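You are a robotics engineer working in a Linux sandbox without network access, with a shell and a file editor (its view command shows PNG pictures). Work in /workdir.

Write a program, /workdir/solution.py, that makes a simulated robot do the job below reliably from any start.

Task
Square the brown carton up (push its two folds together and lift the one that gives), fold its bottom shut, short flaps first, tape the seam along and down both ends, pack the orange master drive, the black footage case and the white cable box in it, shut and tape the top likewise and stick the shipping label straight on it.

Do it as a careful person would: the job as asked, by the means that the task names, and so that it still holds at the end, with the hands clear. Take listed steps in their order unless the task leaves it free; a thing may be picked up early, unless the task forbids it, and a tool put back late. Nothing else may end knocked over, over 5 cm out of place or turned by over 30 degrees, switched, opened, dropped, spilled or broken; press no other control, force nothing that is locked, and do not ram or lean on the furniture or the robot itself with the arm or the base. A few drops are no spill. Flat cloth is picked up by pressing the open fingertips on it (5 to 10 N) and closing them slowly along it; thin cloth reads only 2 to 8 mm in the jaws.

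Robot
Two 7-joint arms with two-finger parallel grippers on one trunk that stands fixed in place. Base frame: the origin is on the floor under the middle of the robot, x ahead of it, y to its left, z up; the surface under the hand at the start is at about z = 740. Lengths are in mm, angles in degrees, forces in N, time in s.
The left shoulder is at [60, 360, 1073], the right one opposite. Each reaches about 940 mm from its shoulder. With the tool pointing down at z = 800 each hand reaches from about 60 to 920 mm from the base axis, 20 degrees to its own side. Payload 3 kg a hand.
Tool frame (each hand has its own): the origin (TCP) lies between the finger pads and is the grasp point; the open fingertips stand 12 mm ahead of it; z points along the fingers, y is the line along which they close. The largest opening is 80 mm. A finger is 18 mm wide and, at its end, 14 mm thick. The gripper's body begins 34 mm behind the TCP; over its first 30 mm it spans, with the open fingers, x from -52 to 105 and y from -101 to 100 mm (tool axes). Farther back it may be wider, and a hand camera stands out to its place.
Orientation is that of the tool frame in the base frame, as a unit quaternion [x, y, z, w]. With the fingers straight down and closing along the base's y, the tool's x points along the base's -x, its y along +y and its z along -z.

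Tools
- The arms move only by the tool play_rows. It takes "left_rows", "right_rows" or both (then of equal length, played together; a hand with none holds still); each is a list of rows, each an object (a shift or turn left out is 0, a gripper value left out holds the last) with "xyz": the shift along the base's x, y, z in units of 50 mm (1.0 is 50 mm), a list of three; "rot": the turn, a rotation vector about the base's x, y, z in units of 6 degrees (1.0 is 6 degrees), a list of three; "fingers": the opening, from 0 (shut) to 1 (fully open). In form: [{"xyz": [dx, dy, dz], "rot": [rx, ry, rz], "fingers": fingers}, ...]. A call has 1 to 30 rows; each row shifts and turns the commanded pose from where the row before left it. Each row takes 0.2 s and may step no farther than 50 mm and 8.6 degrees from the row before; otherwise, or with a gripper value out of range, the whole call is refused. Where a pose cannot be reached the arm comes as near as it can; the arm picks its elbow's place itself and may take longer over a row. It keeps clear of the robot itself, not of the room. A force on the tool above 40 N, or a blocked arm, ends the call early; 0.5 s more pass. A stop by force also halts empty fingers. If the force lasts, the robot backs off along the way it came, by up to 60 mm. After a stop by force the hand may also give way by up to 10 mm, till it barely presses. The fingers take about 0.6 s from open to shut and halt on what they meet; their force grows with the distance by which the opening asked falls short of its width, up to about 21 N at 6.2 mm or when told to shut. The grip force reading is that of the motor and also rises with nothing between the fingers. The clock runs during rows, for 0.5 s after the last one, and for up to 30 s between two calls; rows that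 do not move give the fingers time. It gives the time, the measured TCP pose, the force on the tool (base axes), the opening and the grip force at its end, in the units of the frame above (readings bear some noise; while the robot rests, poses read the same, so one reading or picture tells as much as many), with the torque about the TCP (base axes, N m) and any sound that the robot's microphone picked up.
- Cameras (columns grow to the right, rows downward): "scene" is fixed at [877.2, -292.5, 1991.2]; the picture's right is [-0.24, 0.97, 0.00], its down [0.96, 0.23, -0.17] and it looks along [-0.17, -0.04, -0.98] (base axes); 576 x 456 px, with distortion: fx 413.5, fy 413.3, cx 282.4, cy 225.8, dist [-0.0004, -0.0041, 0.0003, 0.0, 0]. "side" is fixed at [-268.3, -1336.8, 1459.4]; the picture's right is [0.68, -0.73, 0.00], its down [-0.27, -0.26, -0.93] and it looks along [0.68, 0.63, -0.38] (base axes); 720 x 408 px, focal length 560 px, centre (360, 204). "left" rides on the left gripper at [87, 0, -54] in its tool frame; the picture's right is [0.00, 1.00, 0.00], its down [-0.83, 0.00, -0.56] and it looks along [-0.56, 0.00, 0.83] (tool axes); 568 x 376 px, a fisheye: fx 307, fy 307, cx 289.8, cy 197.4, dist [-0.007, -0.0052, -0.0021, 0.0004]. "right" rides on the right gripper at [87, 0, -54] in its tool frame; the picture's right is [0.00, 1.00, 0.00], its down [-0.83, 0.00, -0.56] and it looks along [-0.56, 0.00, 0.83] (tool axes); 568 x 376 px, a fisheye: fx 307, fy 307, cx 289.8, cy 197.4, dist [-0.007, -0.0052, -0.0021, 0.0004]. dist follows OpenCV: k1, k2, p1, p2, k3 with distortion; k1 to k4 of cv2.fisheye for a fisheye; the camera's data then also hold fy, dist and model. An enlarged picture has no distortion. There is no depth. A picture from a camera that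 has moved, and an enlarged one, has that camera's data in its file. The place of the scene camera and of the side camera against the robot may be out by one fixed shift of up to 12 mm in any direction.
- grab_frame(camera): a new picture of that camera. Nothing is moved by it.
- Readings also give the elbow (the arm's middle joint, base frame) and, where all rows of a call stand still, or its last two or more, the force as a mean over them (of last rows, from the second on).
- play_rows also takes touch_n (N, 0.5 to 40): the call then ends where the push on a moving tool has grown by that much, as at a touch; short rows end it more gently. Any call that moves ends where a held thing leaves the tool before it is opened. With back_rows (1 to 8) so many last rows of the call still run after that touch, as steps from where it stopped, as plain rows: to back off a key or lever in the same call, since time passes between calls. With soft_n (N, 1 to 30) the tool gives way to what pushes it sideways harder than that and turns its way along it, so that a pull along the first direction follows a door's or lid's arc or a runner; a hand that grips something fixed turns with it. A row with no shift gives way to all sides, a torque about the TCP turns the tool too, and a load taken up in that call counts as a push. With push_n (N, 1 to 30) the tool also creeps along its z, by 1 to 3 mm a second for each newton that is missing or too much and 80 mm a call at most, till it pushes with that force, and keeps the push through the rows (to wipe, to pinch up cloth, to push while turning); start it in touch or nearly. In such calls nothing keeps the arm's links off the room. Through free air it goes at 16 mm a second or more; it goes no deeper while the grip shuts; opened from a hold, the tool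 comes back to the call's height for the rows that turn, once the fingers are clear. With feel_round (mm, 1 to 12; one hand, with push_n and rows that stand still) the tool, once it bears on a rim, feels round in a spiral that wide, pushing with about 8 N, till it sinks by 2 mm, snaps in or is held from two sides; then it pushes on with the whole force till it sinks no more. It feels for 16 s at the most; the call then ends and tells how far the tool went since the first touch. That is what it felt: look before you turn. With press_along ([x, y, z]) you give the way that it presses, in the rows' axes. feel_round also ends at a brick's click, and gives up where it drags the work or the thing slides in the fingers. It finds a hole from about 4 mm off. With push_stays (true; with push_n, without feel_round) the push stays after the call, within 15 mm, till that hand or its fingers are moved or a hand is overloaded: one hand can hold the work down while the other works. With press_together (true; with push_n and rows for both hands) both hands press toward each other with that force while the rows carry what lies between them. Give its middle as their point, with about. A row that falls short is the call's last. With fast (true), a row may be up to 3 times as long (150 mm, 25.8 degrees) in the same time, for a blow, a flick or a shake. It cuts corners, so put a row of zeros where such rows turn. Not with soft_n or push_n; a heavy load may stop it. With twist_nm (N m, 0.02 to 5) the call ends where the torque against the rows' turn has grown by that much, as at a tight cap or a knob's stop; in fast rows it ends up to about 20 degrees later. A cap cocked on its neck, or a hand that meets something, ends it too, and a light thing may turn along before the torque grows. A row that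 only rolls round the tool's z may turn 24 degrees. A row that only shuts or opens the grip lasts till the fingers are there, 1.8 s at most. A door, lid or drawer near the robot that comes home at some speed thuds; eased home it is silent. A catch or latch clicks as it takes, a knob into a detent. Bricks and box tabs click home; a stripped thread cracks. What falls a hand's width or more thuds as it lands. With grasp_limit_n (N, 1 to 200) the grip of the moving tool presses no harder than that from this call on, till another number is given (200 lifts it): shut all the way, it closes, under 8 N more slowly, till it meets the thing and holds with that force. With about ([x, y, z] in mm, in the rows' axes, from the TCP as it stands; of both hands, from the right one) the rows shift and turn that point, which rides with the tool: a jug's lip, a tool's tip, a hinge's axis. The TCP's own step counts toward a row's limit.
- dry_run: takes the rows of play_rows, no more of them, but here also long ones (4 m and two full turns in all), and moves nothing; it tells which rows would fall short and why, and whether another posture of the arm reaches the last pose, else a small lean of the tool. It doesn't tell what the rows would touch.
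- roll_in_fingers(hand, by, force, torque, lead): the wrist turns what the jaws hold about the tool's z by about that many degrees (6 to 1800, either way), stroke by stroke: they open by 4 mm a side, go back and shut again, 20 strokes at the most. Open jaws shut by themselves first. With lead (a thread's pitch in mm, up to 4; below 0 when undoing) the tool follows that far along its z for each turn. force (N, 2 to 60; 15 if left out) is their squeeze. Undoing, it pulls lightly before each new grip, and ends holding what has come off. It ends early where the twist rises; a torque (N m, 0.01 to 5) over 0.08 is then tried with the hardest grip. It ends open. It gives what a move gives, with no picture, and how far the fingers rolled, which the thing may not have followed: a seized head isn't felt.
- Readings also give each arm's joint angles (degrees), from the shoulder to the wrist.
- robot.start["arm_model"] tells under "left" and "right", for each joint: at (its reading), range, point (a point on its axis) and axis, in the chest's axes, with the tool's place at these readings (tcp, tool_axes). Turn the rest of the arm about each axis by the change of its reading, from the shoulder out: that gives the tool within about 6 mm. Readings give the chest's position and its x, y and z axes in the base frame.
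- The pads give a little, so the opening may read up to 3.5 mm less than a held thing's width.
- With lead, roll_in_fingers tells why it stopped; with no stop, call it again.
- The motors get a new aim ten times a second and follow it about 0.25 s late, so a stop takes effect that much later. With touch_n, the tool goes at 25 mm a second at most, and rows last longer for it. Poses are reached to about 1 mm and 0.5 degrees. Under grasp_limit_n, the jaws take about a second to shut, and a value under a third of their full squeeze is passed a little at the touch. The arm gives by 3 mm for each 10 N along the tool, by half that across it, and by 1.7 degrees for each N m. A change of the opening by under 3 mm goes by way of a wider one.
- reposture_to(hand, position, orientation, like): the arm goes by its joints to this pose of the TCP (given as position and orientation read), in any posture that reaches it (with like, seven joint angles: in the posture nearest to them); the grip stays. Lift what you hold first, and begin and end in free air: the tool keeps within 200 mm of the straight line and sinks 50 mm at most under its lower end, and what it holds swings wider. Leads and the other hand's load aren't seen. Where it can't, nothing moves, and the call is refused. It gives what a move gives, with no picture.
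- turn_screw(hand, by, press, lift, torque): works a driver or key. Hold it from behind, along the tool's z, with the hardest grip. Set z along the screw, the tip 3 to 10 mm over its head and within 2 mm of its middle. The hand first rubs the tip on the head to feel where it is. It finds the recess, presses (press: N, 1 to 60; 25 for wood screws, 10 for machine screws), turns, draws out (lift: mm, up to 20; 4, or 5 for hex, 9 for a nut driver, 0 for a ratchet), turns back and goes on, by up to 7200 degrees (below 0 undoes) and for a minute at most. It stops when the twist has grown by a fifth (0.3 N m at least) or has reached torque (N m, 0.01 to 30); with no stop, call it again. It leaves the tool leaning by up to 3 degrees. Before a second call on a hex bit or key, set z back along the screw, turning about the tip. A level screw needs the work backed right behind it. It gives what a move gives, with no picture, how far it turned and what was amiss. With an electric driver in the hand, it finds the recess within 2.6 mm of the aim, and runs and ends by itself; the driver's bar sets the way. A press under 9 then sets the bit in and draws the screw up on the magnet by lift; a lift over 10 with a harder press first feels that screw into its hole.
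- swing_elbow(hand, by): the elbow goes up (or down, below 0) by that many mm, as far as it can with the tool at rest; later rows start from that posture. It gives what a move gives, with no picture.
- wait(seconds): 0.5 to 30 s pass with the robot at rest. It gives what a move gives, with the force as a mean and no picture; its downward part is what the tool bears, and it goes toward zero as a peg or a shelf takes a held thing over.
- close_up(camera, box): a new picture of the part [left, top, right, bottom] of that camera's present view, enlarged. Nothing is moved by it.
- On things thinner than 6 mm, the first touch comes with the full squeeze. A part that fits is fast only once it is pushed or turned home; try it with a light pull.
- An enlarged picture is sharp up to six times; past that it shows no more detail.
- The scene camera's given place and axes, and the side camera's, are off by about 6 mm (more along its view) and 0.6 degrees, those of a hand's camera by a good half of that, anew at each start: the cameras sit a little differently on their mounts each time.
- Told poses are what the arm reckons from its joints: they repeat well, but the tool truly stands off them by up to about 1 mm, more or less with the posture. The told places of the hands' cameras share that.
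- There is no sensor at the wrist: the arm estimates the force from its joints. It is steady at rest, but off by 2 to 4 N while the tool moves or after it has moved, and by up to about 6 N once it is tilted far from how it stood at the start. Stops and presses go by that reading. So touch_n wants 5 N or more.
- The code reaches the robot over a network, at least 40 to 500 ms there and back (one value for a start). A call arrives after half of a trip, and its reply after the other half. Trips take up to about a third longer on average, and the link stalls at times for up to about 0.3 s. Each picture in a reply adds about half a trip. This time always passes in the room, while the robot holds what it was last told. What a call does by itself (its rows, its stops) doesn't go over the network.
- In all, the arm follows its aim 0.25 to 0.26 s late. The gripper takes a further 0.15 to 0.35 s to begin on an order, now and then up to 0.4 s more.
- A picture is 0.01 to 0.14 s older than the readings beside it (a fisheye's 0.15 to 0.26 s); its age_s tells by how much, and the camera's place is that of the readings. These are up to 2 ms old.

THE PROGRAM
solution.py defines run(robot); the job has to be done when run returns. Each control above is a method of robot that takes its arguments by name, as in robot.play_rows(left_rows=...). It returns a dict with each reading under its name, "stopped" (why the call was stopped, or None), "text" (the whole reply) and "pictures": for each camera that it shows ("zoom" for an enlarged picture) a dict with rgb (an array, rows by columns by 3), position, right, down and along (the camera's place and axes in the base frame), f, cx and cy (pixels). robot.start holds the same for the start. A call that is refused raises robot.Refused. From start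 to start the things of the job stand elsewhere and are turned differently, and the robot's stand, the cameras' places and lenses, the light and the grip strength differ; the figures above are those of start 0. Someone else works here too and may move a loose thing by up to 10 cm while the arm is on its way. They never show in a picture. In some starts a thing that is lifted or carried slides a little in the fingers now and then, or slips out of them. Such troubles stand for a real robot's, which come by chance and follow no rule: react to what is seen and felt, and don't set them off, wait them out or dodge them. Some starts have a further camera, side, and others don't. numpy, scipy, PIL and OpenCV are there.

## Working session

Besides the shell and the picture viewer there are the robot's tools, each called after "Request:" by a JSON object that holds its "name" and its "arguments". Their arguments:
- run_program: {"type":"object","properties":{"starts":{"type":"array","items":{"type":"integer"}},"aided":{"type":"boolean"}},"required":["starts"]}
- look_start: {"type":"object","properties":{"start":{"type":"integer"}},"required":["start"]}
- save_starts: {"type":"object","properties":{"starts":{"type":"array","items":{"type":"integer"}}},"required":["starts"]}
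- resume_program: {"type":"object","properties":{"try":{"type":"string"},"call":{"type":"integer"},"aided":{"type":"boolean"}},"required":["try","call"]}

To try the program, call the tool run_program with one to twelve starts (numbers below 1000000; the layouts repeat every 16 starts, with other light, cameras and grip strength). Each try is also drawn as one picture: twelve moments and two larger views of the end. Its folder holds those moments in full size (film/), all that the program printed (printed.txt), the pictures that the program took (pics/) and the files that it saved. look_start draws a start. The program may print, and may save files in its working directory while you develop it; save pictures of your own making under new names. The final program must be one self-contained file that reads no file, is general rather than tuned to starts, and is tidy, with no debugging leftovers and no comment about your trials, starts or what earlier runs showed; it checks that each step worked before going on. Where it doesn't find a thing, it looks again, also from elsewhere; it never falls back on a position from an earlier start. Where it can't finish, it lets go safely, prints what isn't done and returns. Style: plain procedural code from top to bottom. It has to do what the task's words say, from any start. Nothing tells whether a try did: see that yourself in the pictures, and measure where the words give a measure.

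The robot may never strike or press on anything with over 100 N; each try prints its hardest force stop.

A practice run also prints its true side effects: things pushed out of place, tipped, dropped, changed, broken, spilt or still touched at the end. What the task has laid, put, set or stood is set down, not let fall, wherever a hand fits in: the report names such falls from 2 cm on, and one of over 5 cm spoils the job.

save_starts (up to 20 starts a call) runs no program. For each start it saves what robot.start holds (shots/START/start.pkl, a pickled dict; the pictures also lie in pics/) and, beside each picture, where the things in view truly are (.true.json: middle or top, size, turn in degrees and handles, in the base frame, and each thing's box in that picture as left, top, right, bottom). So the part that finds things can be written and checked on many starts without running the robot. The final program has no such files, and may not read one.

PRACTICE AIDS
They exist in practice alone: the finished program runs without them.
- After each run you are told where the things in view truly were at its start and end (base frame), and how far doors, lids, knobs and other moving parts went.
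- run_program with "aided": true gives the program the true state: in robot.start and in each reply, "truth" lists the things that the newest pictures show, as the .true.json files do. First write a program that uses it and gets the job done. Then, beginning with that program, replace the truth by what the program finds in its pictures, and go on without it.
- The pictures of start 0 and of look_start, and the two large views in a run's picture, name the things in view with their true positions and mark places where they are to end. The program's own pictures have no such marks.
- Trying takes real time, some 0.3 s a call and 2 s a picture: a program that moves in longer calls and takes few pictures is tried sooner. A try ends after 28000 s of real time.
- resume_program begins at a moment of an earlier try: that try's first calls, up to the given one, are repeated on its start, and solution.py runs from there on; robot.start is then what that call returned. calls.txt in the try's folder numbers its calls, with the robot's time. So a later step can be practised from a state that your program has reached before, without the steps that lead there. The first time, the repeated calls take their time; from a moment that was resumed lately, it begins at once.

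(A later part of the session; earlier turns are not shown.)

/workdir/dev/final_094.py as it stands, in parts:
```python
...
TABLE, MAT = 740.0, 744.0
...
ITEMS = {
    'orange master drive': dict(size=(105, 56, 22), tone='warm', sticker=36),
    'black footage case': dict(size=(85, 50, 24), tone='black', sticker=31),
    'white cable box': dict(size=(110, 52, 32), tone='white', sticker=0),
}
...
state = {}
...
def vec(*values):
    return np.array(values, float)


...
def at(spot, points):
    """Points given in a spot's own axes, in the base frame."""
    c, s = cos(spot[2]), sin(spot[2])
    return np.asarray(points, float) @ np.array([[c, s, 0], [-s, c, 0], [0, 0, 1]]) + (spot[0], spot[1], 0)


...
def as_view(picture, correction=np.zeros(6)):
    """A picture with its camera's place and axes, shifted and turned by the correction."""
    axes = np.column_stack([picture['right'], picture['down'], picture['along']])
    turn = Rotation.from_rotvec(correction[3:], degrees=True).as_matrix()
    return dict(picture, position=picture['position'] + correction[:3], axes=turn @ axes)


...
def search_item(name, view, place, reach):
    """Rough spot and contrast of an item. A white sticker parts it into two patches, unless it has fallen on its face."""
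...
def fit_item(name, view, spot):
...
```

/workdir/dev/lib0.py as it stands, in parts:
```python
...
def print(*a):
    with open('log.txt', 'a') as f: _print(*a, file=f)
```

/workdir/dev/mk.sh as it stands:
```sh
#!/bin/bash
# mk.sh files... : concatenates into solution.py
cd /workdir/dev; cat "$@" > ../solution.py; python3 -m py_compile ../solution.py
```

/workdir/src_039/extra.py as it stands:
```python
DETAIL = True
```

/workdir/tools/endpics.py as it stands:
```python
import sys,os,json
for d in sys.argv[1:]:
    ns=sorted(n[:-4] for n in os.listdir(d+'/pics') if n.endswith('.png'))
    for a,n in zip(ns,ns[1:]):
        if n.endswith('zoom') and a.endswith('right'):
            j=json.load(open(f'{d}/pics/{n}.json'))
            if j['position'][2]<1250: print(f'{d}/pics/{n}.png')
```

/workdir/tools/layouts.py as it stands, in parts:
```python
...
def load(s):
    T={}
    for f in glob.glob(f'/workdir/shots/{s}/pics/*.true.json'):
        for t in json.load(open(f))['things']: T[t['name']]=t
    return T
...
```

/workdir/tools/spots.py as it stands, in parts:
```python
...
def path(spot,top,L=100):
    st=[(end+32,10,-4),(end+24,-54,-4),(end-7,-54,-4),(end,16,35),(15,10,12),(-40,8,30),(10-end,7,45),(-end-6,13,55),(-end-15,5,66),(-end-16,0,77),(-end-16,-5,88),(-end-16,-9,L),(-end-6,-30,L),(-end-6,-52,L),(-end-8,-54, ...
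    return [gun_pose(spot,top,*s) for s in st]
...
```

```bash
cd /workdir && cat tools/pics.py | head -20; cat > /tmp/f243.py <<'E'
import sys,json,glob; sys.path.insert(0,'/workdir/tools')
import layouts
exec(open('/workdir/dev/final_094.py').read())
def pic(p):
    j=json.load(open(p[:-4]+'.json')); j['rgb']=cv2.imread(p)[...,::-1]; j['position']=np.array(j['position']); return as_view(j)
def setup(L):
    T=layouts.load(L); sp=lambda n,a:vec(*T[n]['centre'][:2],T[n]['yaw']+a)
    state.update(mat=sp('green packing mat',90),label=sp('shipping label',90),seen={},lifted=set()); return {n:sp(n,90) for n in ITEMS}
_fo=fit_outline
def fit_outline(*a,**k):
    r=_fo(*a,**k); state['c']=r[1]; return r
if sys.argv[1]=='f':
    S=setup(3); d='/workdir/runs/094_start243/pics/'; v=pic(d+'359_scene.png')
    for n,z in zip(ITEMS,(362,363,364)):
        s,c=search_item(n,v,at(state['mat'],(0,330,MAT)),480); Zv=pic(d+f'{z}_zoom.png'); f=fit_item(n,Zv,s)
        print(n,np.round(s),round(c,2),'fit',np.round(f),round(state['c'],2),'again',round(search_item(n,Zv,at(f,MAT*Z),10)[1],2))
runs=sorted(glob.glob('/workdir/runs/08[89]_*')+glob.glob('/workdir/runs/094_*'))[sys.argv[1]=='f'::2]
for d in runs:
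    S=setup(int(d[-3:])%16); zs=sorted(glob.glob(d+'/pics/0[0-4]*_zoom.png'))[8:11]; out=[]
    for n,z in zip(ITEMS,zs):
        v=pic(z); p=v['position']; px=np.array(v['rgb'].shape[1::-1])/2
        ray=v['axes']@np.r_[(px-(v['cx'],v['cy']))/v['f'],1]; q=p+ray*(MAT+12-p[2])/ray[2]
        f=fit_item(n,v,vec(*q[:2],S[n][2])); out.append(f"{state['c']:.2f}"+('' if np.linalg.norm(f[:2]-S[n][:2])<25 else '?'))
    print(d[-3:],*out,end=' | ',flush=True)
E
(OMP_NUM_THREADS=1 timeout 80 python3 /tmp/f243.py t > /tmp/t.txt 2>&1 &) ; OMP_NUM_THREADS=1 timeout 80 python3 /tmp/f243.py f; echo; cat /tmp/t.txt
```

```text
"""loads a run's pictures as views of the solution"""
import json,glob,os,pickle,sys
os.makedirs('/tmp/mock',exist_ok=True); os.chdir('/tmp/mock')
exec(open('/workdir/solution.py').read())
def load_state(run,n=None):
    f=sorted(glob.glob(f'/workdir/runs/{run}/state*.pkl'),key=os.path.getmtime)[-1] if n is None else f'/workdir/runs/{run}/state{n}.pkl'
    state.update(pickle.load(open(f,'rb'))[0])
def pic(run,n):
    f=glob.glob(f'/workdir/runs/{run}/pics/{n:03d}_*.png')[0]; c=json.load(open(f[:-4]+'.json')); c['position']=np.array(c['position']); c['rgb']=cv2.imread(f)[...,::-1]
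    return as_view(c,state['correction'] if c['position'][2]>1600 else np.zeros(6))
def names(run): return [os.path.basename(f)[:-4] for f in sorted(glob.glob(f'/workdir/runs/{run}/pics/*.png'))]
def by_call(run,n):
    """the newest picture taken up to call n"""
    k=sum(l.split()[-1] in('grab_frame','close_up') for l in open(f'/workdir/runs/{run}/calls.txt').readlines()[n:])
    return pic(run,int([x for x in names(run) if not x.startswith('000')][-k-1][:3]))
def recalibrate(run):
    """mat and camera correction of a run of the final build, from its pictures"""
    state['correction']=np.zeros(6); ns=[int(n[:3]) for n in names(run) if not n.startswith('000')]
    def mat(v):
        s=find_patches(v,'green',[(0,0,*MAT_SIZE)],vec(600,-200,MAT),400,range(-12,13,2),grain=8)[0]; state['mat']=fit_outline(v,'green',lambda:[block(*MAT_SIZE,MAT)],s,(8,4))[0]
orange master drive [449. 109.   0.] 0.85 fit [446. 108.   2.] 0.49 again 1.01
black footage case [435. 130. -48.] 0.3 fit [432. 131. -54.] 0.08 again 0.32
white cable box [401. 184.   6.] 0.83 fit [402. 185.   9.] 0.41 again 0.82
212 0.48 0.40 0.32 | 214 0.47 0.43 0.40 | 216 0.49 0.45 0.32 | 218 0.48? 0.44 0.40? | 220 0.47 0.42 0.28 | 222 0.43 0.41 0.37? | 224 0.46 0.43 0.30 | 226 0.45 0.44 0.25 | 228 0.46 0.45 0.26 | 230 0.49 0.46 0.43 | 232 0.49? 0.45? 0.27? | 234 0.48 0.42 0.35 | 236 0.46 0.13 0.39 | 238 0.45 0.41 0.32 | 240 0.46 0.41 0.38 | 242 0.47 0.43 0.27 | 244 0.49? 0.43? 0.34? | 250 0.45 0.44 0.33 | 
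211 0.46 0.37 0.37 | 213 0.45 0.42 0.34 | 215 0.48 0.45 0.39 | 217 0.47 0.41 0.38 | 219 0.46 0.38 0.41 | 221 0.46 0.35 0.46 | 223 0.44 0.40 0.30 | 225 0.50 0.35 0.35 | 227 0.47 0.39 0.39 | 229 0.48 0.43 0.37 | 231 0.48 0.45 0.38 | 233 0.49? 0.43? 0.41? | 235 0.45 0.41 0.42 | 237 0.49 0.45 0.40 | 239 0.46 0.44 0.31 | 241 0.49 0.23 0.36 | 243 0.49 0.08? 0.42 | 245 0.46 0.41 0.33 | 
```

```bash
cd /workdir && python3 tools/mont.py /workdir/pics/m.png 8 x0.4 $(python3 tools/endpics.py runs/094_start2*) && python3 tools/mont.py /workdir/pics/m2.png 4 x0.75 $(for d in runs/094_start2*; do ls $d/pics/*zoom.png | tail -2 | head -1; done); cat src/d_find.py
```

```text
# ---------------------------------------------------------------- finding things

def camera_view(camera, picture):
    calibrated = camera == state['overview'] and (camera == 'scene' or is_parked(camera))
    return dict(as_view(picture, state['correction'] * calibrated), camera=camera, picture=picture)


def look(camera=None):
    """The camera's picture, or else the overview, of things as they have been since the last move."""
    camera = camera or state['overview']
    if camera not in state['views']:
        state['views'][camera] = camera_view(camera, call('grab_frame', camera=camera)['pictures'][camera])
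    return state['views'][camera]


def look_closer(view, point, radius):
    """An enlarged picture, from the view's camera, of what lies within the radius of the point."""
    size = vec(*view['rgb'].shape[1::-1])
    half = size / 2 * min(1, 2 * view['f'] * radius / np.linalg.norm(point - view['position']) / size.min())
    middle = np.clip(project(view, point), half, size - half)
    reply = call('close_up', camera=view['camera'], box=[int(v) for v in (*(middle - half), *(middle + half))])
    return camera_view(view['camera'], reply['pictures']['zoom'])


def looks(name, place):
    """Pictures in which to seek a thing until it is found: the overview, then a hand's from both sides of the place."""
    park()
    yield look()
    hand = 'left' if place[1] > -100 else 'right'
    for side in (-90, 90):
        dbg('   LOOK AGAIN', name)  #D
        above = vec(min(place[0], 600), place[1] + side, 1130), rot(Y, 20) @ DOWN
        move(gate(hand), {hand: above}, step=49, grip=80, may_stop=True)
        yield look(hand)
    raise Unfinished(f'the {name} is not to be seen')


def remember(name, spot, parts):
    """Keeps the scene camera's picture of a thing that has been found."""
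    park()
    state['seen'][name] = look('scene'), at(spot, np.vstack(parts))


def doubt(name, place):
    """Raises, unless the search after an earlier doubt has found the thing at the same place."""
    earlier, state['doubted'][name] = state['doubted'].get(name, 0), place[:2]
    require(np.linalg.norm(place[:2] - earlier) < 4, f'the {name} is not where it was found')


def check_unmoved(name):
    """Raises if mat has come bare where the thing was last seen."""
    before, corners = state['seen'][name]
    old, new = tone(before, 'green'), tone(look('scene'), 'green')
    mat = np.percentile(old[region(before, at(state['mat'], block(*MAT_SIZE, MAT)))], 75)
    bared = region(before, corners) & (old < mat - 0.4) & (new > mat - 0.12)
    for spot, length, width, top in item_blocks():
        bared &= ~region(before, at(spot, block(length + 30, width + 30, TABLE, top + 10)))
    dbg_bared(cv2.erode(bared.astype(np.uint8), np.ones((2, 2))).sum())  #D
    if cv2.erode(bared.astype(np.uint8), np.ones((2, 2))).sum() > 25:
        doubt(name, corners.mean(0))


def find_mat():
    place = vec(600, -200, MAT)
    for view in looks('packing mat', place):
        spot, contrast = find_patches(view, 'green', [(0, 0, *MAT_SIZE)], place, 400, range(-12, 13, 2), grain=8)
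        if contrast > 0.06:
            state['mat'] = fit_outline(view, 'green', lambda: [rim_points((0, 0, 0), *MAT_SIZE)], spot, (8, 4))[0]
            return


def calibrate():
    """Shows the overview's camera a hand's fingertips in several places, and corrects the camera's pose."""
    hand, middle = ('right', state['mat'][1]) if state['overview'] == 'scene' else ('left', -130)
    view, s, sightings = look(), SIDE[hand], []
    halfway, level = (rot(X, -s * lean) @ rot(Z, 90 * s) @ DOWN for lean in (40, 80))
    move(gate(hand), {hand: (vec(450, 450 * s, 1120), halfway)}, step=49, grip=0)
    for x, y, z in ((500, 120, 1050), (680, 120, 900), (680, -120, 1050), (500, -120, 880), (590, 0, 860), (590, 0, 1080)):
        go(hand, (vec(x, middle + s * y, z), level), step=49, may_stop=True)
        position, rotation = measured(hand)
        picture = look_closer(view, position, 80)['picture']
        pixel = find_fingers(as_view(picture), position, rotation)
        if pixel is not None:
            sightings.append((picture, position + rotation @ FINGER_FACE, pixel))
    require(len(sightings) >= 4, 'the camera does not show the fingers')
    state['correction'] = camera_correction(sightings)
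    dbg('correction', len(sightings), fm(state['correction'], 2))  #D


def find_label():
    place = at(state['mat'], (90, 310, LABEL_Z))
    for view in looks('label', place):
        spot, contrast = find_patches(view, 'bright', [(0, 0, *LABEL_SIZE)], place, 130, range(-40, 41, 5))
        if contrast > 0.35:
            view = look_closer(view, at(spot, LABEL_Z * Z), 100)
            state['label'] = fit_outline(view, 'bright', lambda: [block(*LABEL_SIZE, LABEL_Z)], spot, (4, 1.5))[0]
            state['prints']['label'] = print_on(view, state['label'], LABEL_Z, 31)
            return park()


def gun_shape():
    hub = [ROLL + (37 * cos(angle), 37 * sin(angle), GUN_Z + 24) for angle in range(0, 360, 20)]
    return [HANDLE + block(131, 24, GUN_Z - 13, GUN_Z + 9), np.array(hub)]


def gun_parts(stance=READY):
    """The handle, the roll, and the roller with the tape that runs to it, as far as the side plate lets them show."""
    def drum(centre, radius):
        return [centre + (radius * cos(angle), radius * sin(angle), z) for angle in range(0, 360, 20) for z in (-24, 24)]

    handle, reel = HANDLE + block(131, 24, -14, 11), drum(ROLL, ROLL_RADIUS)
    if stance == UPSIDE_DOWN:
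        return np.minimum(handle, (-2, np.inf, np.inf)), np.maximum(reel, (0, 37, -np.inf))
    return handle, reel, drum(ROLLER, ROLLER_RADIUS) + drum(ROLL + (38, 37, 0), 1)


def gun_axes(stance):
    return rot(Y, -stance[1]) @ rot(X, stance[0])


def gun_points(stance, points):
    """Where points of the gun are, in its spot's axes, as it lies that way."""
    return np.asarray(points) @ gun_axes(stance).T + (MAT - np.min(np.vstack(gun_parts()) @ gun_axes(stance)[2])) * Z


def fit_gun(view, handle, stances):
    """Fits the gun's outline in each stance, from where its handle shows. Gives the best contrast, spot and stance."""
    def merit(fit):
        contrast, spot, stance = fit
        line = at(spot, gun_points(stance, HANDLE + np.outer(range(-60, 45, 4), X)))
        redness = sample(view, 'crimson', line)
        unlikely = stance == UPSIDE_DOWN or (stance in PROPPED and clearance(line, [carton_block(state['carton'])]) > 40)
        return contrast * np.mean(redness > np.median(redness) / 2) * (0.8 if unlikely else 1)

    fits, sight = [], at(handle, GUN_Z * Z) - view['position']
    for stance, turn in product(stances, (0, 180)):
        parts, middle = [gun_points(stance, part) for part in gun_parts(stance)], gun_points(stance, HANDLE)
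        place = view['position'] + sight * (middle[2] - view['position'][2]) / sight[2]
        guesses = [(*at((*place[:2], yaw), (x, y, 0) - middle)[:2], yaw)
                   for yaw in handle[2] + turn + np.arange(-32, 33, 8) for x in range(-30, 31, 15) for y in (-10, 0, 10)]
        spot, contrast = fit_outline(view, 'red', lambda: parts, guesses, (8, 3))
        fits.append((contrast, spot, stance))
    if len(stances) > 1 or max(f[0] for f in fits) < .25: dbg(f"[{D['n']}] gun", *(f'{s[0]}/{s[1]}:{fm(v)} c{merit((c, v, s)):.2f}' for c, v, s in sorted(fits, key=merit)[:-4:-1]), dbg_true('red tape gun'))  #D
    return max(fits, key=merit)


def find_gun():
    """Finds the tape gun, and tells which way up it lies."""
    dropped = 'tape gun' in state['lifted']
    place = at(state['mat'], (0, -280, GUN_Z))
    for view in looks('tape gun', place):
        handle, contrast = find_patches(view, 'crimson', [(0, 0, 121, 27)], place, 560 if dropped else 330,
                                        allowed=lambda points: on_table(points) | on_table(points + 180 * X))
        dbg_low('handle', contrast, 0.45)  #D
        if contrast > 0.25:
            view = look_closer(view, at(handle, GUN_Z * Z), 240 if dropped else 200)
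            contrast, spot, stance = fit_gun(view, handle, STANCES if dropped else [READY])
            if contrast > 0.17:
                if stance == READY:
                    spot = fit_outline(view, 'red', gun_shape, spot, (3, 1.5))[0]
                state['gun'] = vec(*spot[:2], wrap(spot[2]))
                remember('tape gun', spot, gun_shape())
                return stance


def on_table(points):
    return np.abs(within(state['mat'], points)[..., 0] - 100) < MAT_SIZE[0] / 2 + 110


def ground(spot):
    """Height of what an item lies on: the mat, the table, or the edge between them."""
    inside = np.min(np.divide(MAT_SIZE, 2) - np.abs(within(state['mat'], (*spot[:2], 0))[:2]))
    return np.interp(inside, (-45, 15), (TABLE, MAT))


def item_top(name, spot):
    return ground(spot) + ITEMS[name]['size'][2]


def search_item(name, view, place, reach):
    """Rough spot and contrast of an item. A white sticker parts it into two patches, unless it has fallen on its face."""
    def allowed(points):
        free = on_table(points) & (np.abs(within(state['label'], points)[..., :2] - (26, 0)).max(-1) > 70)
        if patches is ends:
            free &= sample(view, 'white', points) > np.percentile(tone(view, 'white'), 99) - 0.9
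        if 'carton' in state['seen']:
            hidden = region(view, state['seen']['carton'][1])
            free &= ~map_coordinates(hidden, project(view, points).T[::-1], order=0).T
        return free

    item = ITEMS[name]
    (length, width, height), sticker = item['size'], item['sticker']
    whole, ends = [(0, 0, length, width)], [(s * (length + sticker) / 4, 0, (length - sticker) / 2, width) for s in (-1, 1)]
    for patches in [whole] if not sticker else [ends, whole] if name in state['lifted'] else [ends]:
        spot, contrast = find_patches(view, item['tone'], patches, place + (height - 4) * Z, reach, allowed=allowed)
        if contrast > 0.28:
            break
    return spot, contrast


def fit_item(name, view, spot):
    item, base, top = ITEMS[name], ground(spot), item_top(name, spot)
    length, width, _ = item['size']
    if item['sticker']:
        parts = [np.vstack([block(length, width, base + 4, top - 4), block(length - 8, width - 8, base, top)])]
    else:
        parts = [block(length, width, base, top), block(length, width, top)]
    return fit_outline(view, item['tone'], lambda: parts, spot, (5, 2.5, 1), creases=not item['sticker'])[0]


def find_items():
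    """Finds the items that are still to be packed: where they last lay, or else anywhere on the left."""
    place = at(state['mat'], (0, 330, MAT))
    for name, last in state['items'].items():
        for view in looks(name, place):
            spot, contrast = (None, 0) if last is None else search_item(name, view, at(last, MAT * Z), 25)
            if contrast < 0.3:
                spot, contrast = max((spot, 1.3 * contrast), search_item(name, view, place, 480), key=lambda match: match[1])
            if contrast > 0.26 and on_table(at(spot, MAT * Z) + 10 * X):
                view = look_closer(view, at(spot, (MAT + 12) * Z), 100)
                spot = state['items'][name] = fit_item(name, view, spot)
                state['prints'][name] = print_on(view, spot, item_top(name, spot), 20)
                dbg_item(name, spot, contrast)  #D
                break
    park()


def flat_shape():
    return [block(*FLAT_SIZE, MAT + 1, MAT + 12)]


def lying_shape(skew):
    """The opened carton on a long wall, its short walls that far off their usual lean; the spot is the lower wall's."""
    floor = block(2 * HALF_LONG + CARD, FLAT_SIZE[1], MAT + 1)
    return [np.vstack([floor, floor + vec(cos(LYING_ANGLE + skew), 0, sin(LYING_ANGLE + skew)) * 2 * HALF_SHORT + 5 * Z])]


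def flap_point(side, half, crease, angle, radius, gap):
    """A point off the outer face of a flap that is folded in by the angle, and that face's normal."""
    normal = vec(0, side * cos(angle), sin(angle))
    return vec(0, side * (half - radius * sin(angle)), crease + radius * cos(angle)) + normal * (CARD + gap), normal


def standing_shape(middle, short=0, long=0):
    """The carton with its walls' middle at that height and its upper flaps folded in by these angles."""
    def flap(side, half, crease, angle, width):
        return np.array([flap_point(side, half + CARD / 2, middle + crease, angle, radius, -gap * CARD)[0] + x * width / 2 * X
                         for radius in (0, FLAP) for gap in (0.5, 1.5) for x in (-1, 1)])

    parts = [block(2 * (HALF_LONG + CARD) - 1, 2 * (HALF_SHORT + CARD) - 1, MAT + 1, middle + SHORT_CREASE + 1)]
    parts += [flap(s, HALF_SHORT, LONG_CREASE, long, 2 * HALF_LONG - 5) for s in (-1, 1)]
    parts += [flap(s, HALF_LONG, SHORT_CREASE, short, 2 * HALF_SHORT - 7)[:, [1, 0, 2]] for s in (-1, 1)]
    if short == long:
        parts = [np.vstack(parts)]
    return lambda skew: [part + np.outer(part[:, 1] * sin(skew), X) for part in parts]


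def upended_shape(skew):
    """The carton on a short wall, its open top toward the robot."""
    return [block(2 * LONG_CREASE + FLAP, 2 * (HALF_SHORT + CARD), MAT + 1, 2 * ON_SHORT_WALL - MAT) - FLAP / 2 * X
            + np.outer(np.repeat((-1, 1), 4), HALF_LONG * sin(skew) * Y)]


def find_flat_carton():
    """Finds the flat carton; its x runs from the upper short wall to the upper long one, as the slots between the flaps tell."""
    place = at(state['mat'], (MAT + 10) * Z)
    for view in looks('flat carton', place):
        spot, contrast = find_patches(view, 'warm', [(0, 0, *FLAT_SIZE)], place, 300, range(-90, 90, 3), grain=6)
        if contrast > 0.2:
            view = look_closer(view, at(spot, MAT * Z), 270)
            spot = fit_outline(view, 'warm', flat_shape, spot, (8, 4, 2))[0]
            u, v = np.meshgrid(HALF_LONG - HALF_SHORT + np.arange(-12, 13), np.r_[-125:-60:3, 62:125:3])
            profiles = [sample(view, 'dark', at(spot, np.dstack([s * u, v, np.full_like(u, MAT + 11)]))).mean(0) for s in (-1, 1)]
            turned = np.argmax([profile.max() - np.median(profile) for profile in profiles])
            state['carton'] = vec(*spot[:2], wrap(spot[2] + 90 + 180 * turned) - 90)
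            dbg('flat', state['carton'])  #D
            return remember('carton', spot, flat_shape())


def find_carton(*shapes):
    """Finds the carton near where it was left. Tells whether it is more like the first of the shapes than like the others."""
    place, offsets = at(state['carton'], ON_FLAPS * Z), range(-100, 101, 25)
    guesses = [(*state['carton'] + (x, y, yaw), 0) for x in offsets for y in offsets for yaw in (0, -12, 12, -24, 24)]
    for view in looks('carton', place):
        view = look_closer(view, place, 260)
        fits = [fit_outline(view, 'warm', shape, guesses, (12, 5, 1.5)) for shape in shapes]
        best = np.argmax([contrast for _, contrast in fits])
        fit, contrast = fits[best]
        dbg_carton(view, shapes[best], fit, [contrast for _, contrast in fits])  #D
        if contrast > 0.14:
            state.update(carton=fit[:3], skew=fit[3])
            remember('carton', fit, shapes[best](fit[3]))
            return best == 0


def tape_contrast(view, places, along):
    """How much warmer, or brighter with glare, the seam shows at each of these places than the card on both sides."""
    patch = np.array([u * along + v * Y for u in range(-4, 5, 2) for v in range(-6, 7, 2)])
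    patches = at(lengthwise(), [[place + y * Y + patch for y in (-46, 0, 46)] for place in places])
    tones = [np.median(sample(view, kind, patches), axis=-1) for kind in ('warm', 'bright')]
    return np.max([np.min(values[:, 1:2] - values[:, ::2], axis=1) for values in tones], axis=0)


def seam_places(top):
    return [vec(x, 11, top) for x in range(-110, 111, 5)]


# ---------------------------------------------------------------- room to work

def fixtures():
    """The label feeder and the tape gun as blocks, each (spot, length, width, top)."""
    def part(spot, offset, *size):
        return (vec(*at(spot, offset)[:2], spot[2]), *size)

    label, gun = state['label'], state['gun']
    return [(label, *LABEL_SIZE, LABEL_Z), part(label, 26 * X, 120, 120, LABEL_Z),
            part(gun, HANDLE, 140, 24, GUN_Z + 13), part(gun, ROLLER + (-25, 12, 0), 75, 50, GUN_Z + 24),
            *(part(gun, ROLL, 108 * cos(angle), 108 * sin(angle), GUN_Z + 24) for angle in (15, 35, 55, 75))]


def item_blocks(without=None):
    return [(spot, *ITEMS[name]['size'][:2], MAT + ITEMS[name]['size'][2])
            for name, spot in state['items'].items() if name != without]


def obstacles(without=None):
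    return fixtures() + item_blocks(without)


def clearance(points, blocks):
    """The least distance of the points from the blocks; below zero if one lies inside."""
    least = np.inf
    for spot, length, width, top in blocks:
        outside = np.abs(within(spot, points)) - (length / 2, width / 2, top)
        least = min(least, np.min(np.linalg.norm(np.maximum(outside, 0), axis=-1) + np.minimum(outside.max(-1), 0)))
    return least


def hand_points(pose, width):
    """Points on the outside of a hand whose fingers are that far apart."""
    points = [(x, s * (width / 2 + y), z) for x in (-10, 10) for s in (-1, 1) for y, z in ((0, 12), (14, 12), (25, -25))]
    points += [(s * x, y, z) for s in (-1, 1) for y in range(-100, 101, 20) for x, z in ((20, -34), (30, -108))]
    points += [(x, y, z) for y in (-15, 15) for x, z in ((-52, -40), (60, -60), (99, -46), (112, -62))]
    points += [(r * cos(angle), r * sin(angle), z) for r, z in ((55, -150), (110, -190)) for angle in range(0, 360, 30)]
    return pose[0] + np.array(points) @ pose[1].T


def rim_points(spot, length, width):
    """Points round the foot of a rectangle."""
    along = np.linspace(-0.5, 0.5, 17)
    return at(spot, [(u * length, v * width, MAT) for u in along for v in along if max(abs(u), abs(v)) == 0.5])
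```

View /workdir/pics/m.png

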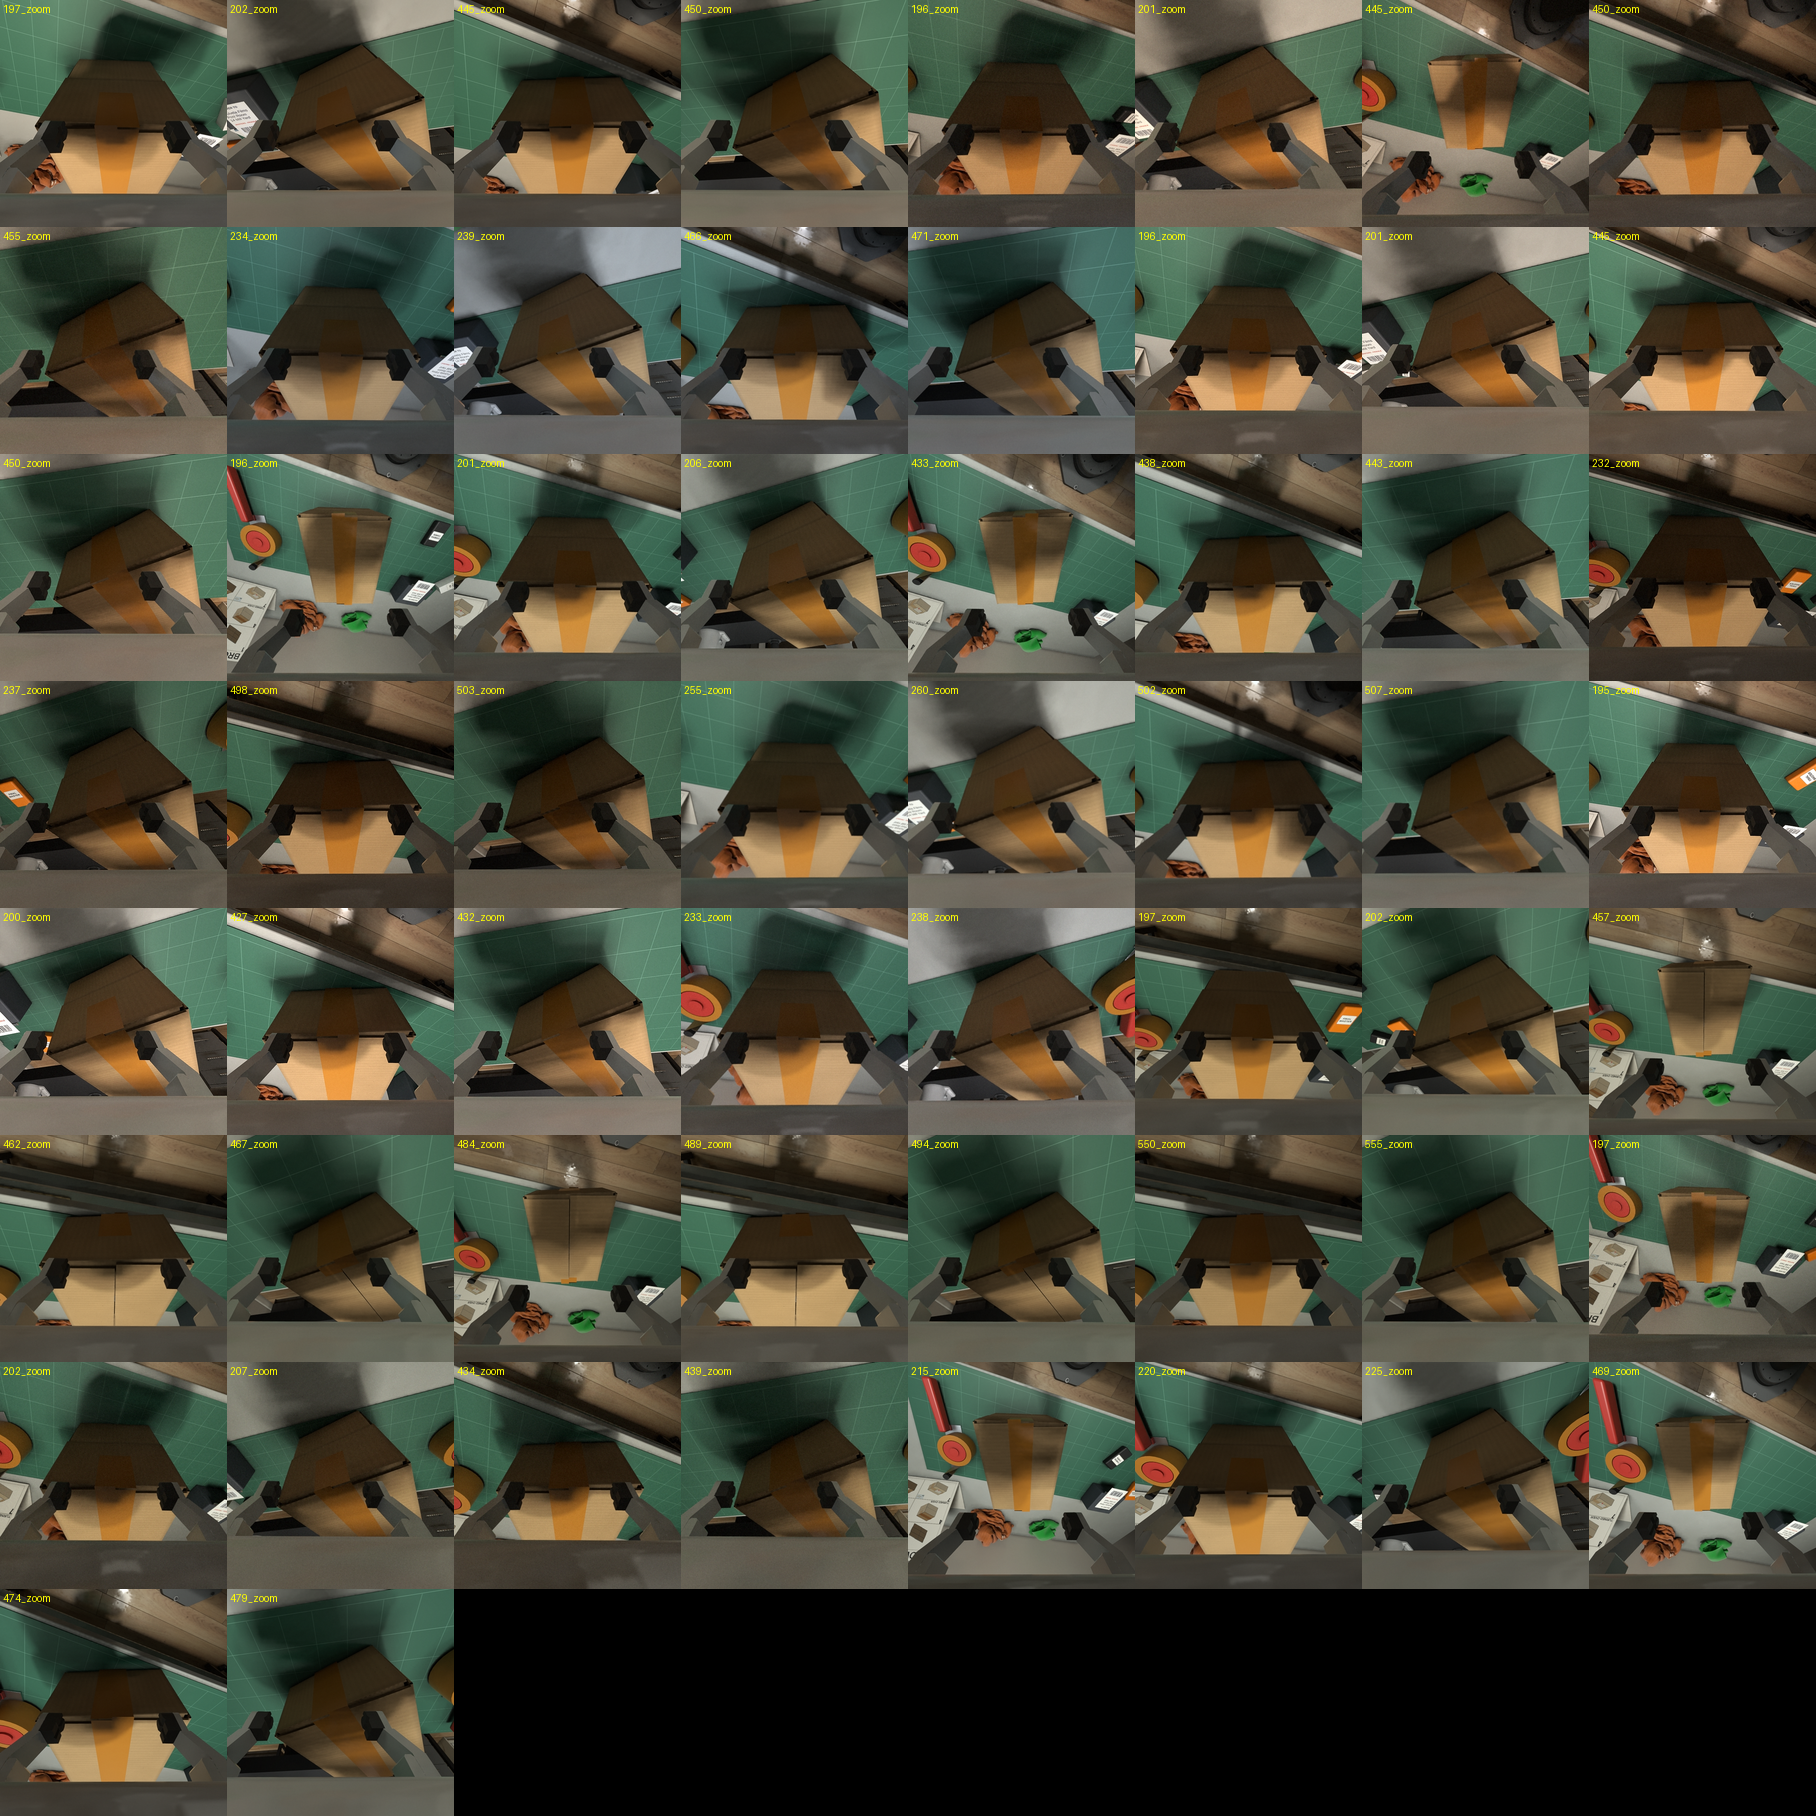

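View /workdir/pics/m2.png

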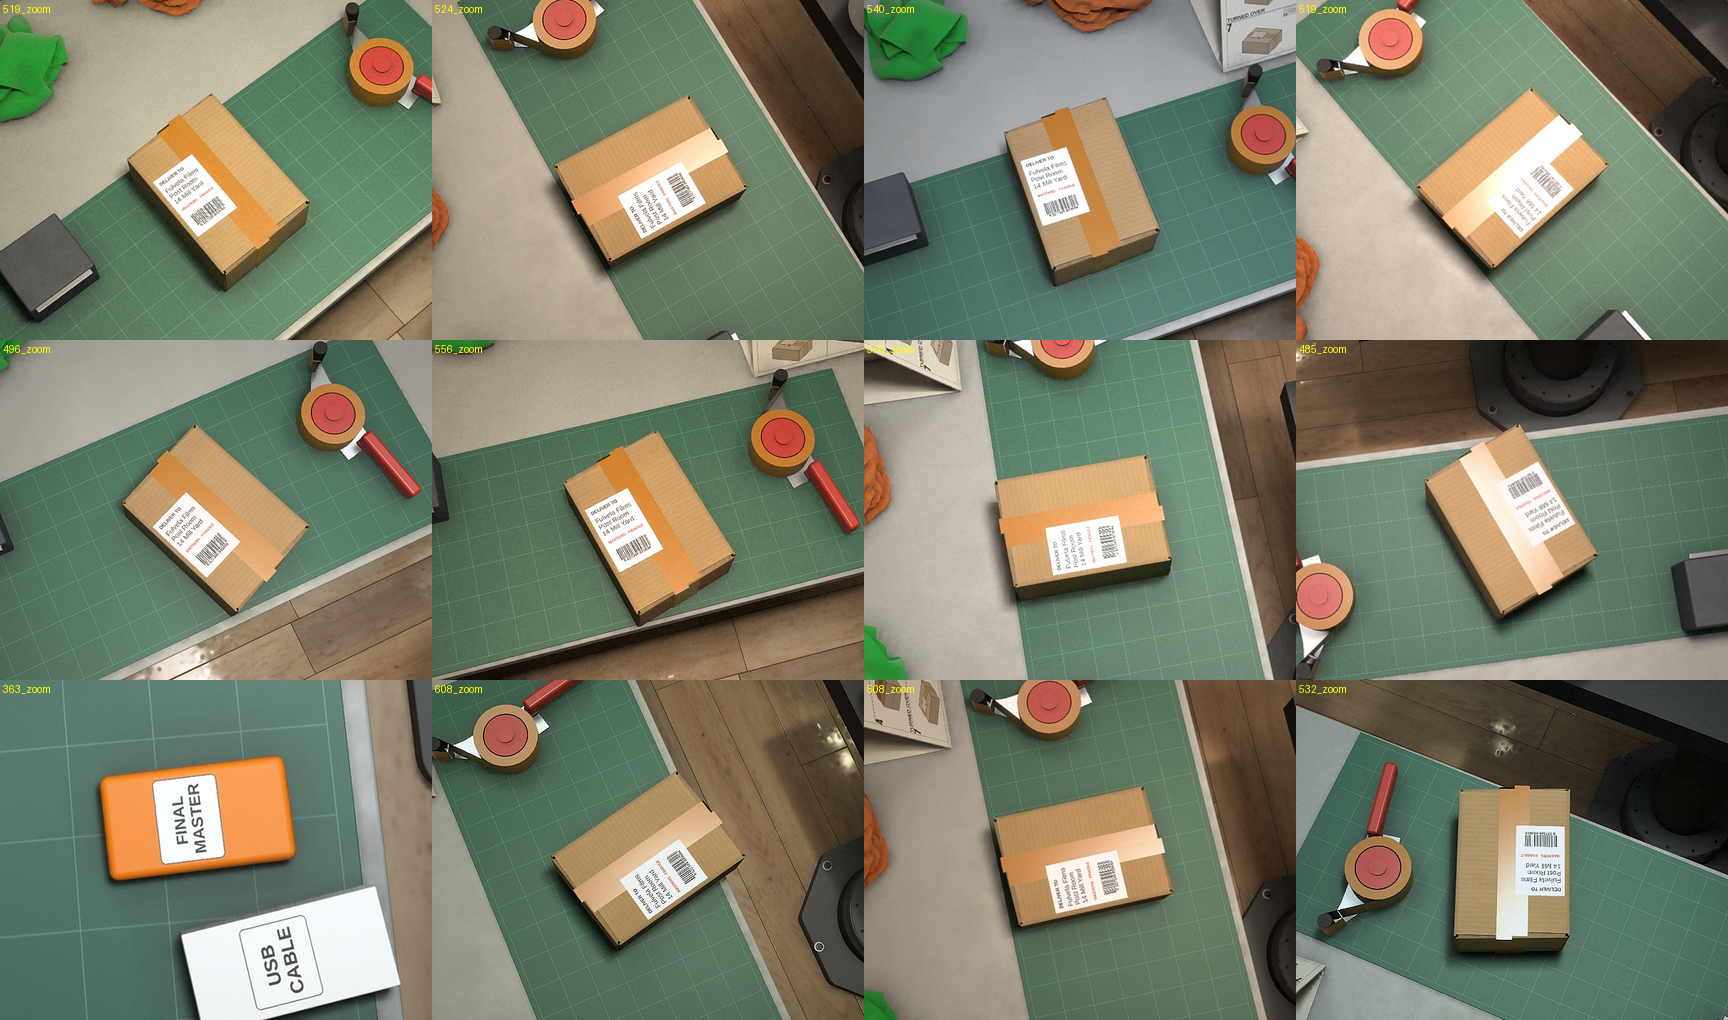

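```bash
cd /workdir && grep -n "find_items\|\['prints'\]\|search_item\|fit_item" src/*.py; grep -n "def find_patches" -A32 src/*.py | cut -d- -f3- | head -60; grep -n "def fit_outline" -A36 src/*.py | cut -d- -f3-; grep -n "def sample" -A10 src/*.py | cut -d- -f3-; cat mk.sh; ls -t tools | head; cat runs/094_start243*/printed.txt | tail -8
```

```text
src/c_vision.py:64:    pattern = state['prints'][name]
src/d_find.py:99:            state['prints']['label'] = print_on(view, state['label'], LABEL_Z, 31)
src/d_find.py:182:def search_item(name, view, place, reach):
src/d_find.py:203:def fit_item(name, view, spot):
src/d_find.py:213:def find_items():
src/d_find.py:218:            spot, contrast = (None, 0) if last is None else search_item(name, view, at(last, MAT * Z), 25)
src/d_find.py:220:                spot, contrast = max((spot, 1.3 * contrast), search_item(name, view, place, 480), key=lambda match: match[1])
src/d_find.py:223:                spot = state['items'][name] = fit_item(name, view, spot)
src/d_find.py:224:                state['prints'][name] = print_on(view, spot, item_top(name, spot), 20)
src/e_carton.py:113:        find_items()
src/g_pack.py:168:        find_items()

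    """Spot and contrast of the best match for level rectangles (u, v, length, width) that stand out on all sides."""
    image = tone(view, kind)
    margin = np.abs(patches).max() + 5 * grain
    best = (None, -np.inf)
    for yaw in yaws:
        flat, points = rectify(view, image, centre, rot(Z, yaw) @ X, rot(Z, yaw) @ Y, reach + margin, grain)
        inner, outer = np.nan_to_num(flat, nan=image.min()), np.nan_to_num(flat, nan=np.median(image))
        contrasts = []
        for patch in np.array(patches) / grain:
            half = np.round(patch[2:] / 2).astype(int)
            for step, size in (((1, 0), (2 * half[1] - 1, 3)), ((0, 1), (3, 2 * half[0] - 1))):
                bands = cv2.blur(inner, size), cv2.blur(outer, size)
                for sign in (-1, 1):
                    inside, outside = (np.roll(band, -np.round(patch[:2] + sign * (half + gap) * step).astype(int), (0, 1))
                                       for band, gap in zip(bands, (-2, 3)))
                    contrasts.append(inside - outside)
        response = np.sort(np.reshape(contrasts, (-1, 4, *flat.shape)), 1)[:, :2].mean(1).min(0)
        response[np.linalg.norm(points - centre, axis=-1) > reach] = -9
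        if allowed:
            response[~allowed(points)] = -9
        index = np.unravel_index(response.argmax(), response.shape)
        if response[index] > best[1]:
            best = (vec(*points[index][:2], yaw), float(response[index]))
    return best


def outline(view, corners):
    """Points along the edges of the corners' outline in the picture, with each edge's outward normal and length."""
    pixels = project(view, corners)
    hull = pixels[cv2.convexHull(pixels.astype(np.float32), returnPoints=False)[:, 0]]
    edges = np.roll(hull, -1, 0) - hull
    lengths = np.linalg.norm(edges, axis=1) + 1e-9
src/c_vision.py:125:def fit_outline(view, kind, shape, guesses, blurs=(8, 4, 1.5), creases=False):
    """Moves the spot, and the shape's own further values, until the shape's outlines lie on edges of the picture.

    Gives the values and the mean contrast along the outlines.
    """
    image, guesses = tone(view, kind), np.atleast_2d(guesses).astype(float)
    values = guesses[0]
    corners = shape(*values[3:])[0]
    per_mm = view['f'] / np.linalg.norm(at(values, corners.mean(0)) - view['position'])
    units = np.ones(len(values))
    units[2:] = np.degrees(2 / np.ptp(corners[:, :2], axis=0).max())

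    def misfit(trial, blurred, offset):
        return -outline_contrast(view, blurred, [at(trial, part) for part in shape(*trial[3:])], offset, creases)

    for blur in blurs:
        blurred = cv2.GaussianBlur(image, (0, 0), 0.7 * blur * per_mm)
        offset = max(blur * per_mm, 1)
        values = min(guesses, key=lambda guess: misfit(guess, blurred, offset))
        simplex = np.vstack([values, values + np.diag(units) * blur])
        result = minimize(misfit, values, (blurred, offset), 'Nelder-Mead',
                          options={'initial_simplex': simplex, 'xatol': 0.05, 'fatol': 1e-4})
        guesses = [result.x]
    dbg_fit(view, shape, result.x, -result.fun)  #D
    return result.x, -result.fun


def find_fingers(view, position, rotation):
    """Where the upper face of the shut fingertips shows in the picture, or None."""
    grain = 0.4
    flat, points = rectify(view, view['rgb'].min(2).astype(np.float32), position + rotation @ FINGER_FACE,
                           rotation[:, 2], rotation[:, 1], 64, grain)
    template = np.zeros((111, 151), np.float32)
    finger = np.array([(8.2, 9), (13.4, 9), (13.4, -8), (24.5, -25), (24.5, -28), (19.6, -28), (8.2, -10.5)])
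    for s in (-1, 1):
        cv2.fillPoly(template, [np.round((finger * (s, 1) / grain + (75, 70)) * 16).astype(np.int32)], 1, shift=4)
    match = cv2.matchTemplate(np.nan_to_num(flat), cv2.GaussianBlur(template, (0, 0), 1), cv2.TM_CCOEFF_NORMED)
src/c_vision.py:36:def sample(view, kind, points):
    """The picture's tone at points of the base frame."""
    return map_coordinates(tone(view, kind), project(view, points).T[::-1], order=1, mode='nearest').T


def region(view, corners):
    """Which pixels lie inside the corners' outline."""
    hull = cv2.convexHull(np.round(project(view, corners)).astype(np.int32))
    return cv2.fillConvexPoly(np.zeros(view['rgb'].shape[:2], np.uint8), hull, 1) > 0


#!/bin/bash
# mk.sh final | mk.sh LAST [run step] : builds solution.py
cd /workdir/src
if [ "$1" = final ]; then cat [a-z]_*.py | grep -v '#D$' > ../solution.py
else (cat [a-z]_*.py dbg.py; echo "LAST = ${1:-99}"; [ -n "$2" ] && echo "RESUME = ('$2', $3)" || echo "RESUME = None"; [ -f extra.py ] && cat extra.py) > ../solution.py
[ -n "$2" ] && grep "^== $3 " ../runs/$2/log.txt
fi; python3 -m py_compile ../solution.py
bias.py
endpics.py
drops.py
itemfit.py
items.py
guns.py
slips.py
mock.py
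rivals.py
pics.py
An attempt to pack the orange master drive failed: there is no room for the orange master drive
An attempt to pack the orange master drive failed: there is no room for the orange master drive
An attempt to pack the orange master drive failed: there is no room for the orange master drive
An attempt to pack the orange master drive failed: there is no room for the orange master drive
An attempt to pack the orange master drive failed: there is no room for the orange master drive
An attempt to pack the orange master drive failed: there is no room for the orange master drive
An attempt to pack the orange master drive failed: there is no room for the orange master drive
Not done: pack the orange master drive; pack the black footage case; pack the white cable box; fold the top shut; tape the top; stick the label on
```

```bash
cd /workdir && f=$(grep -l "no room for" src/*.py); echo $f; grep -n "def " $f; sed -n '/no room for the {name}/,+5p' $f; grep -n "^ITEMS" -A6 src/*.py
```

```text
src/g_pack.py
4:def holding(spot, top):
9:def item_grasp(name, spot, blocks):
17:def check_item(name):
26:def hover(name, pose, width):
34:def overhead(pose):
39:def carry_item(name, start, *way):
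61:def drag_item(name, end, blocks):
65:    def press(spot, yaw, lean):
68:    def room(angles):
82:def move_item_aside(name, keep_off, standing=()):
88:    def release(end):
91:    def room(end):
112:def items_on(blocks):
116:def carton_block(spot):
120:def packing_spot():
122:    def merit(spot):
130:def stack_base():
134:def way_in(name):
142:def is_packed(name):
157:def pack_item(name):
    require(room(end) > -30, f'there is no room for the {name}')
    if free > 4:
        carry_item(name, pose, overhead(release(end)), release(end))
    else:
        drag_item(name, end, blocks)
    state['items'][name] = end
src/a_base.py:37:ITEMS = {
src/a_base.py-38-    'orange master drive': dict(size=(105, 56, 22), tone='warm', sticker=36),
src/a_base.py-39-    'black footage case': dict(size=(85, 50, 24), tone='black', sticker=31),
src/a_base.py-40-    'white cable box': dict(size=(110, 52, 32), tone='white', sticker=0),
src/a_base.py-41-}
src/a_base.py-42-CARRY_Z = ON_BOTTOM + LONG_CREASE + FLAP + 48
src/a_base.py-43-LABEL_SIZE, LABEL_TAB, LABEL_Z = (114, 76), 38, 819.0
```

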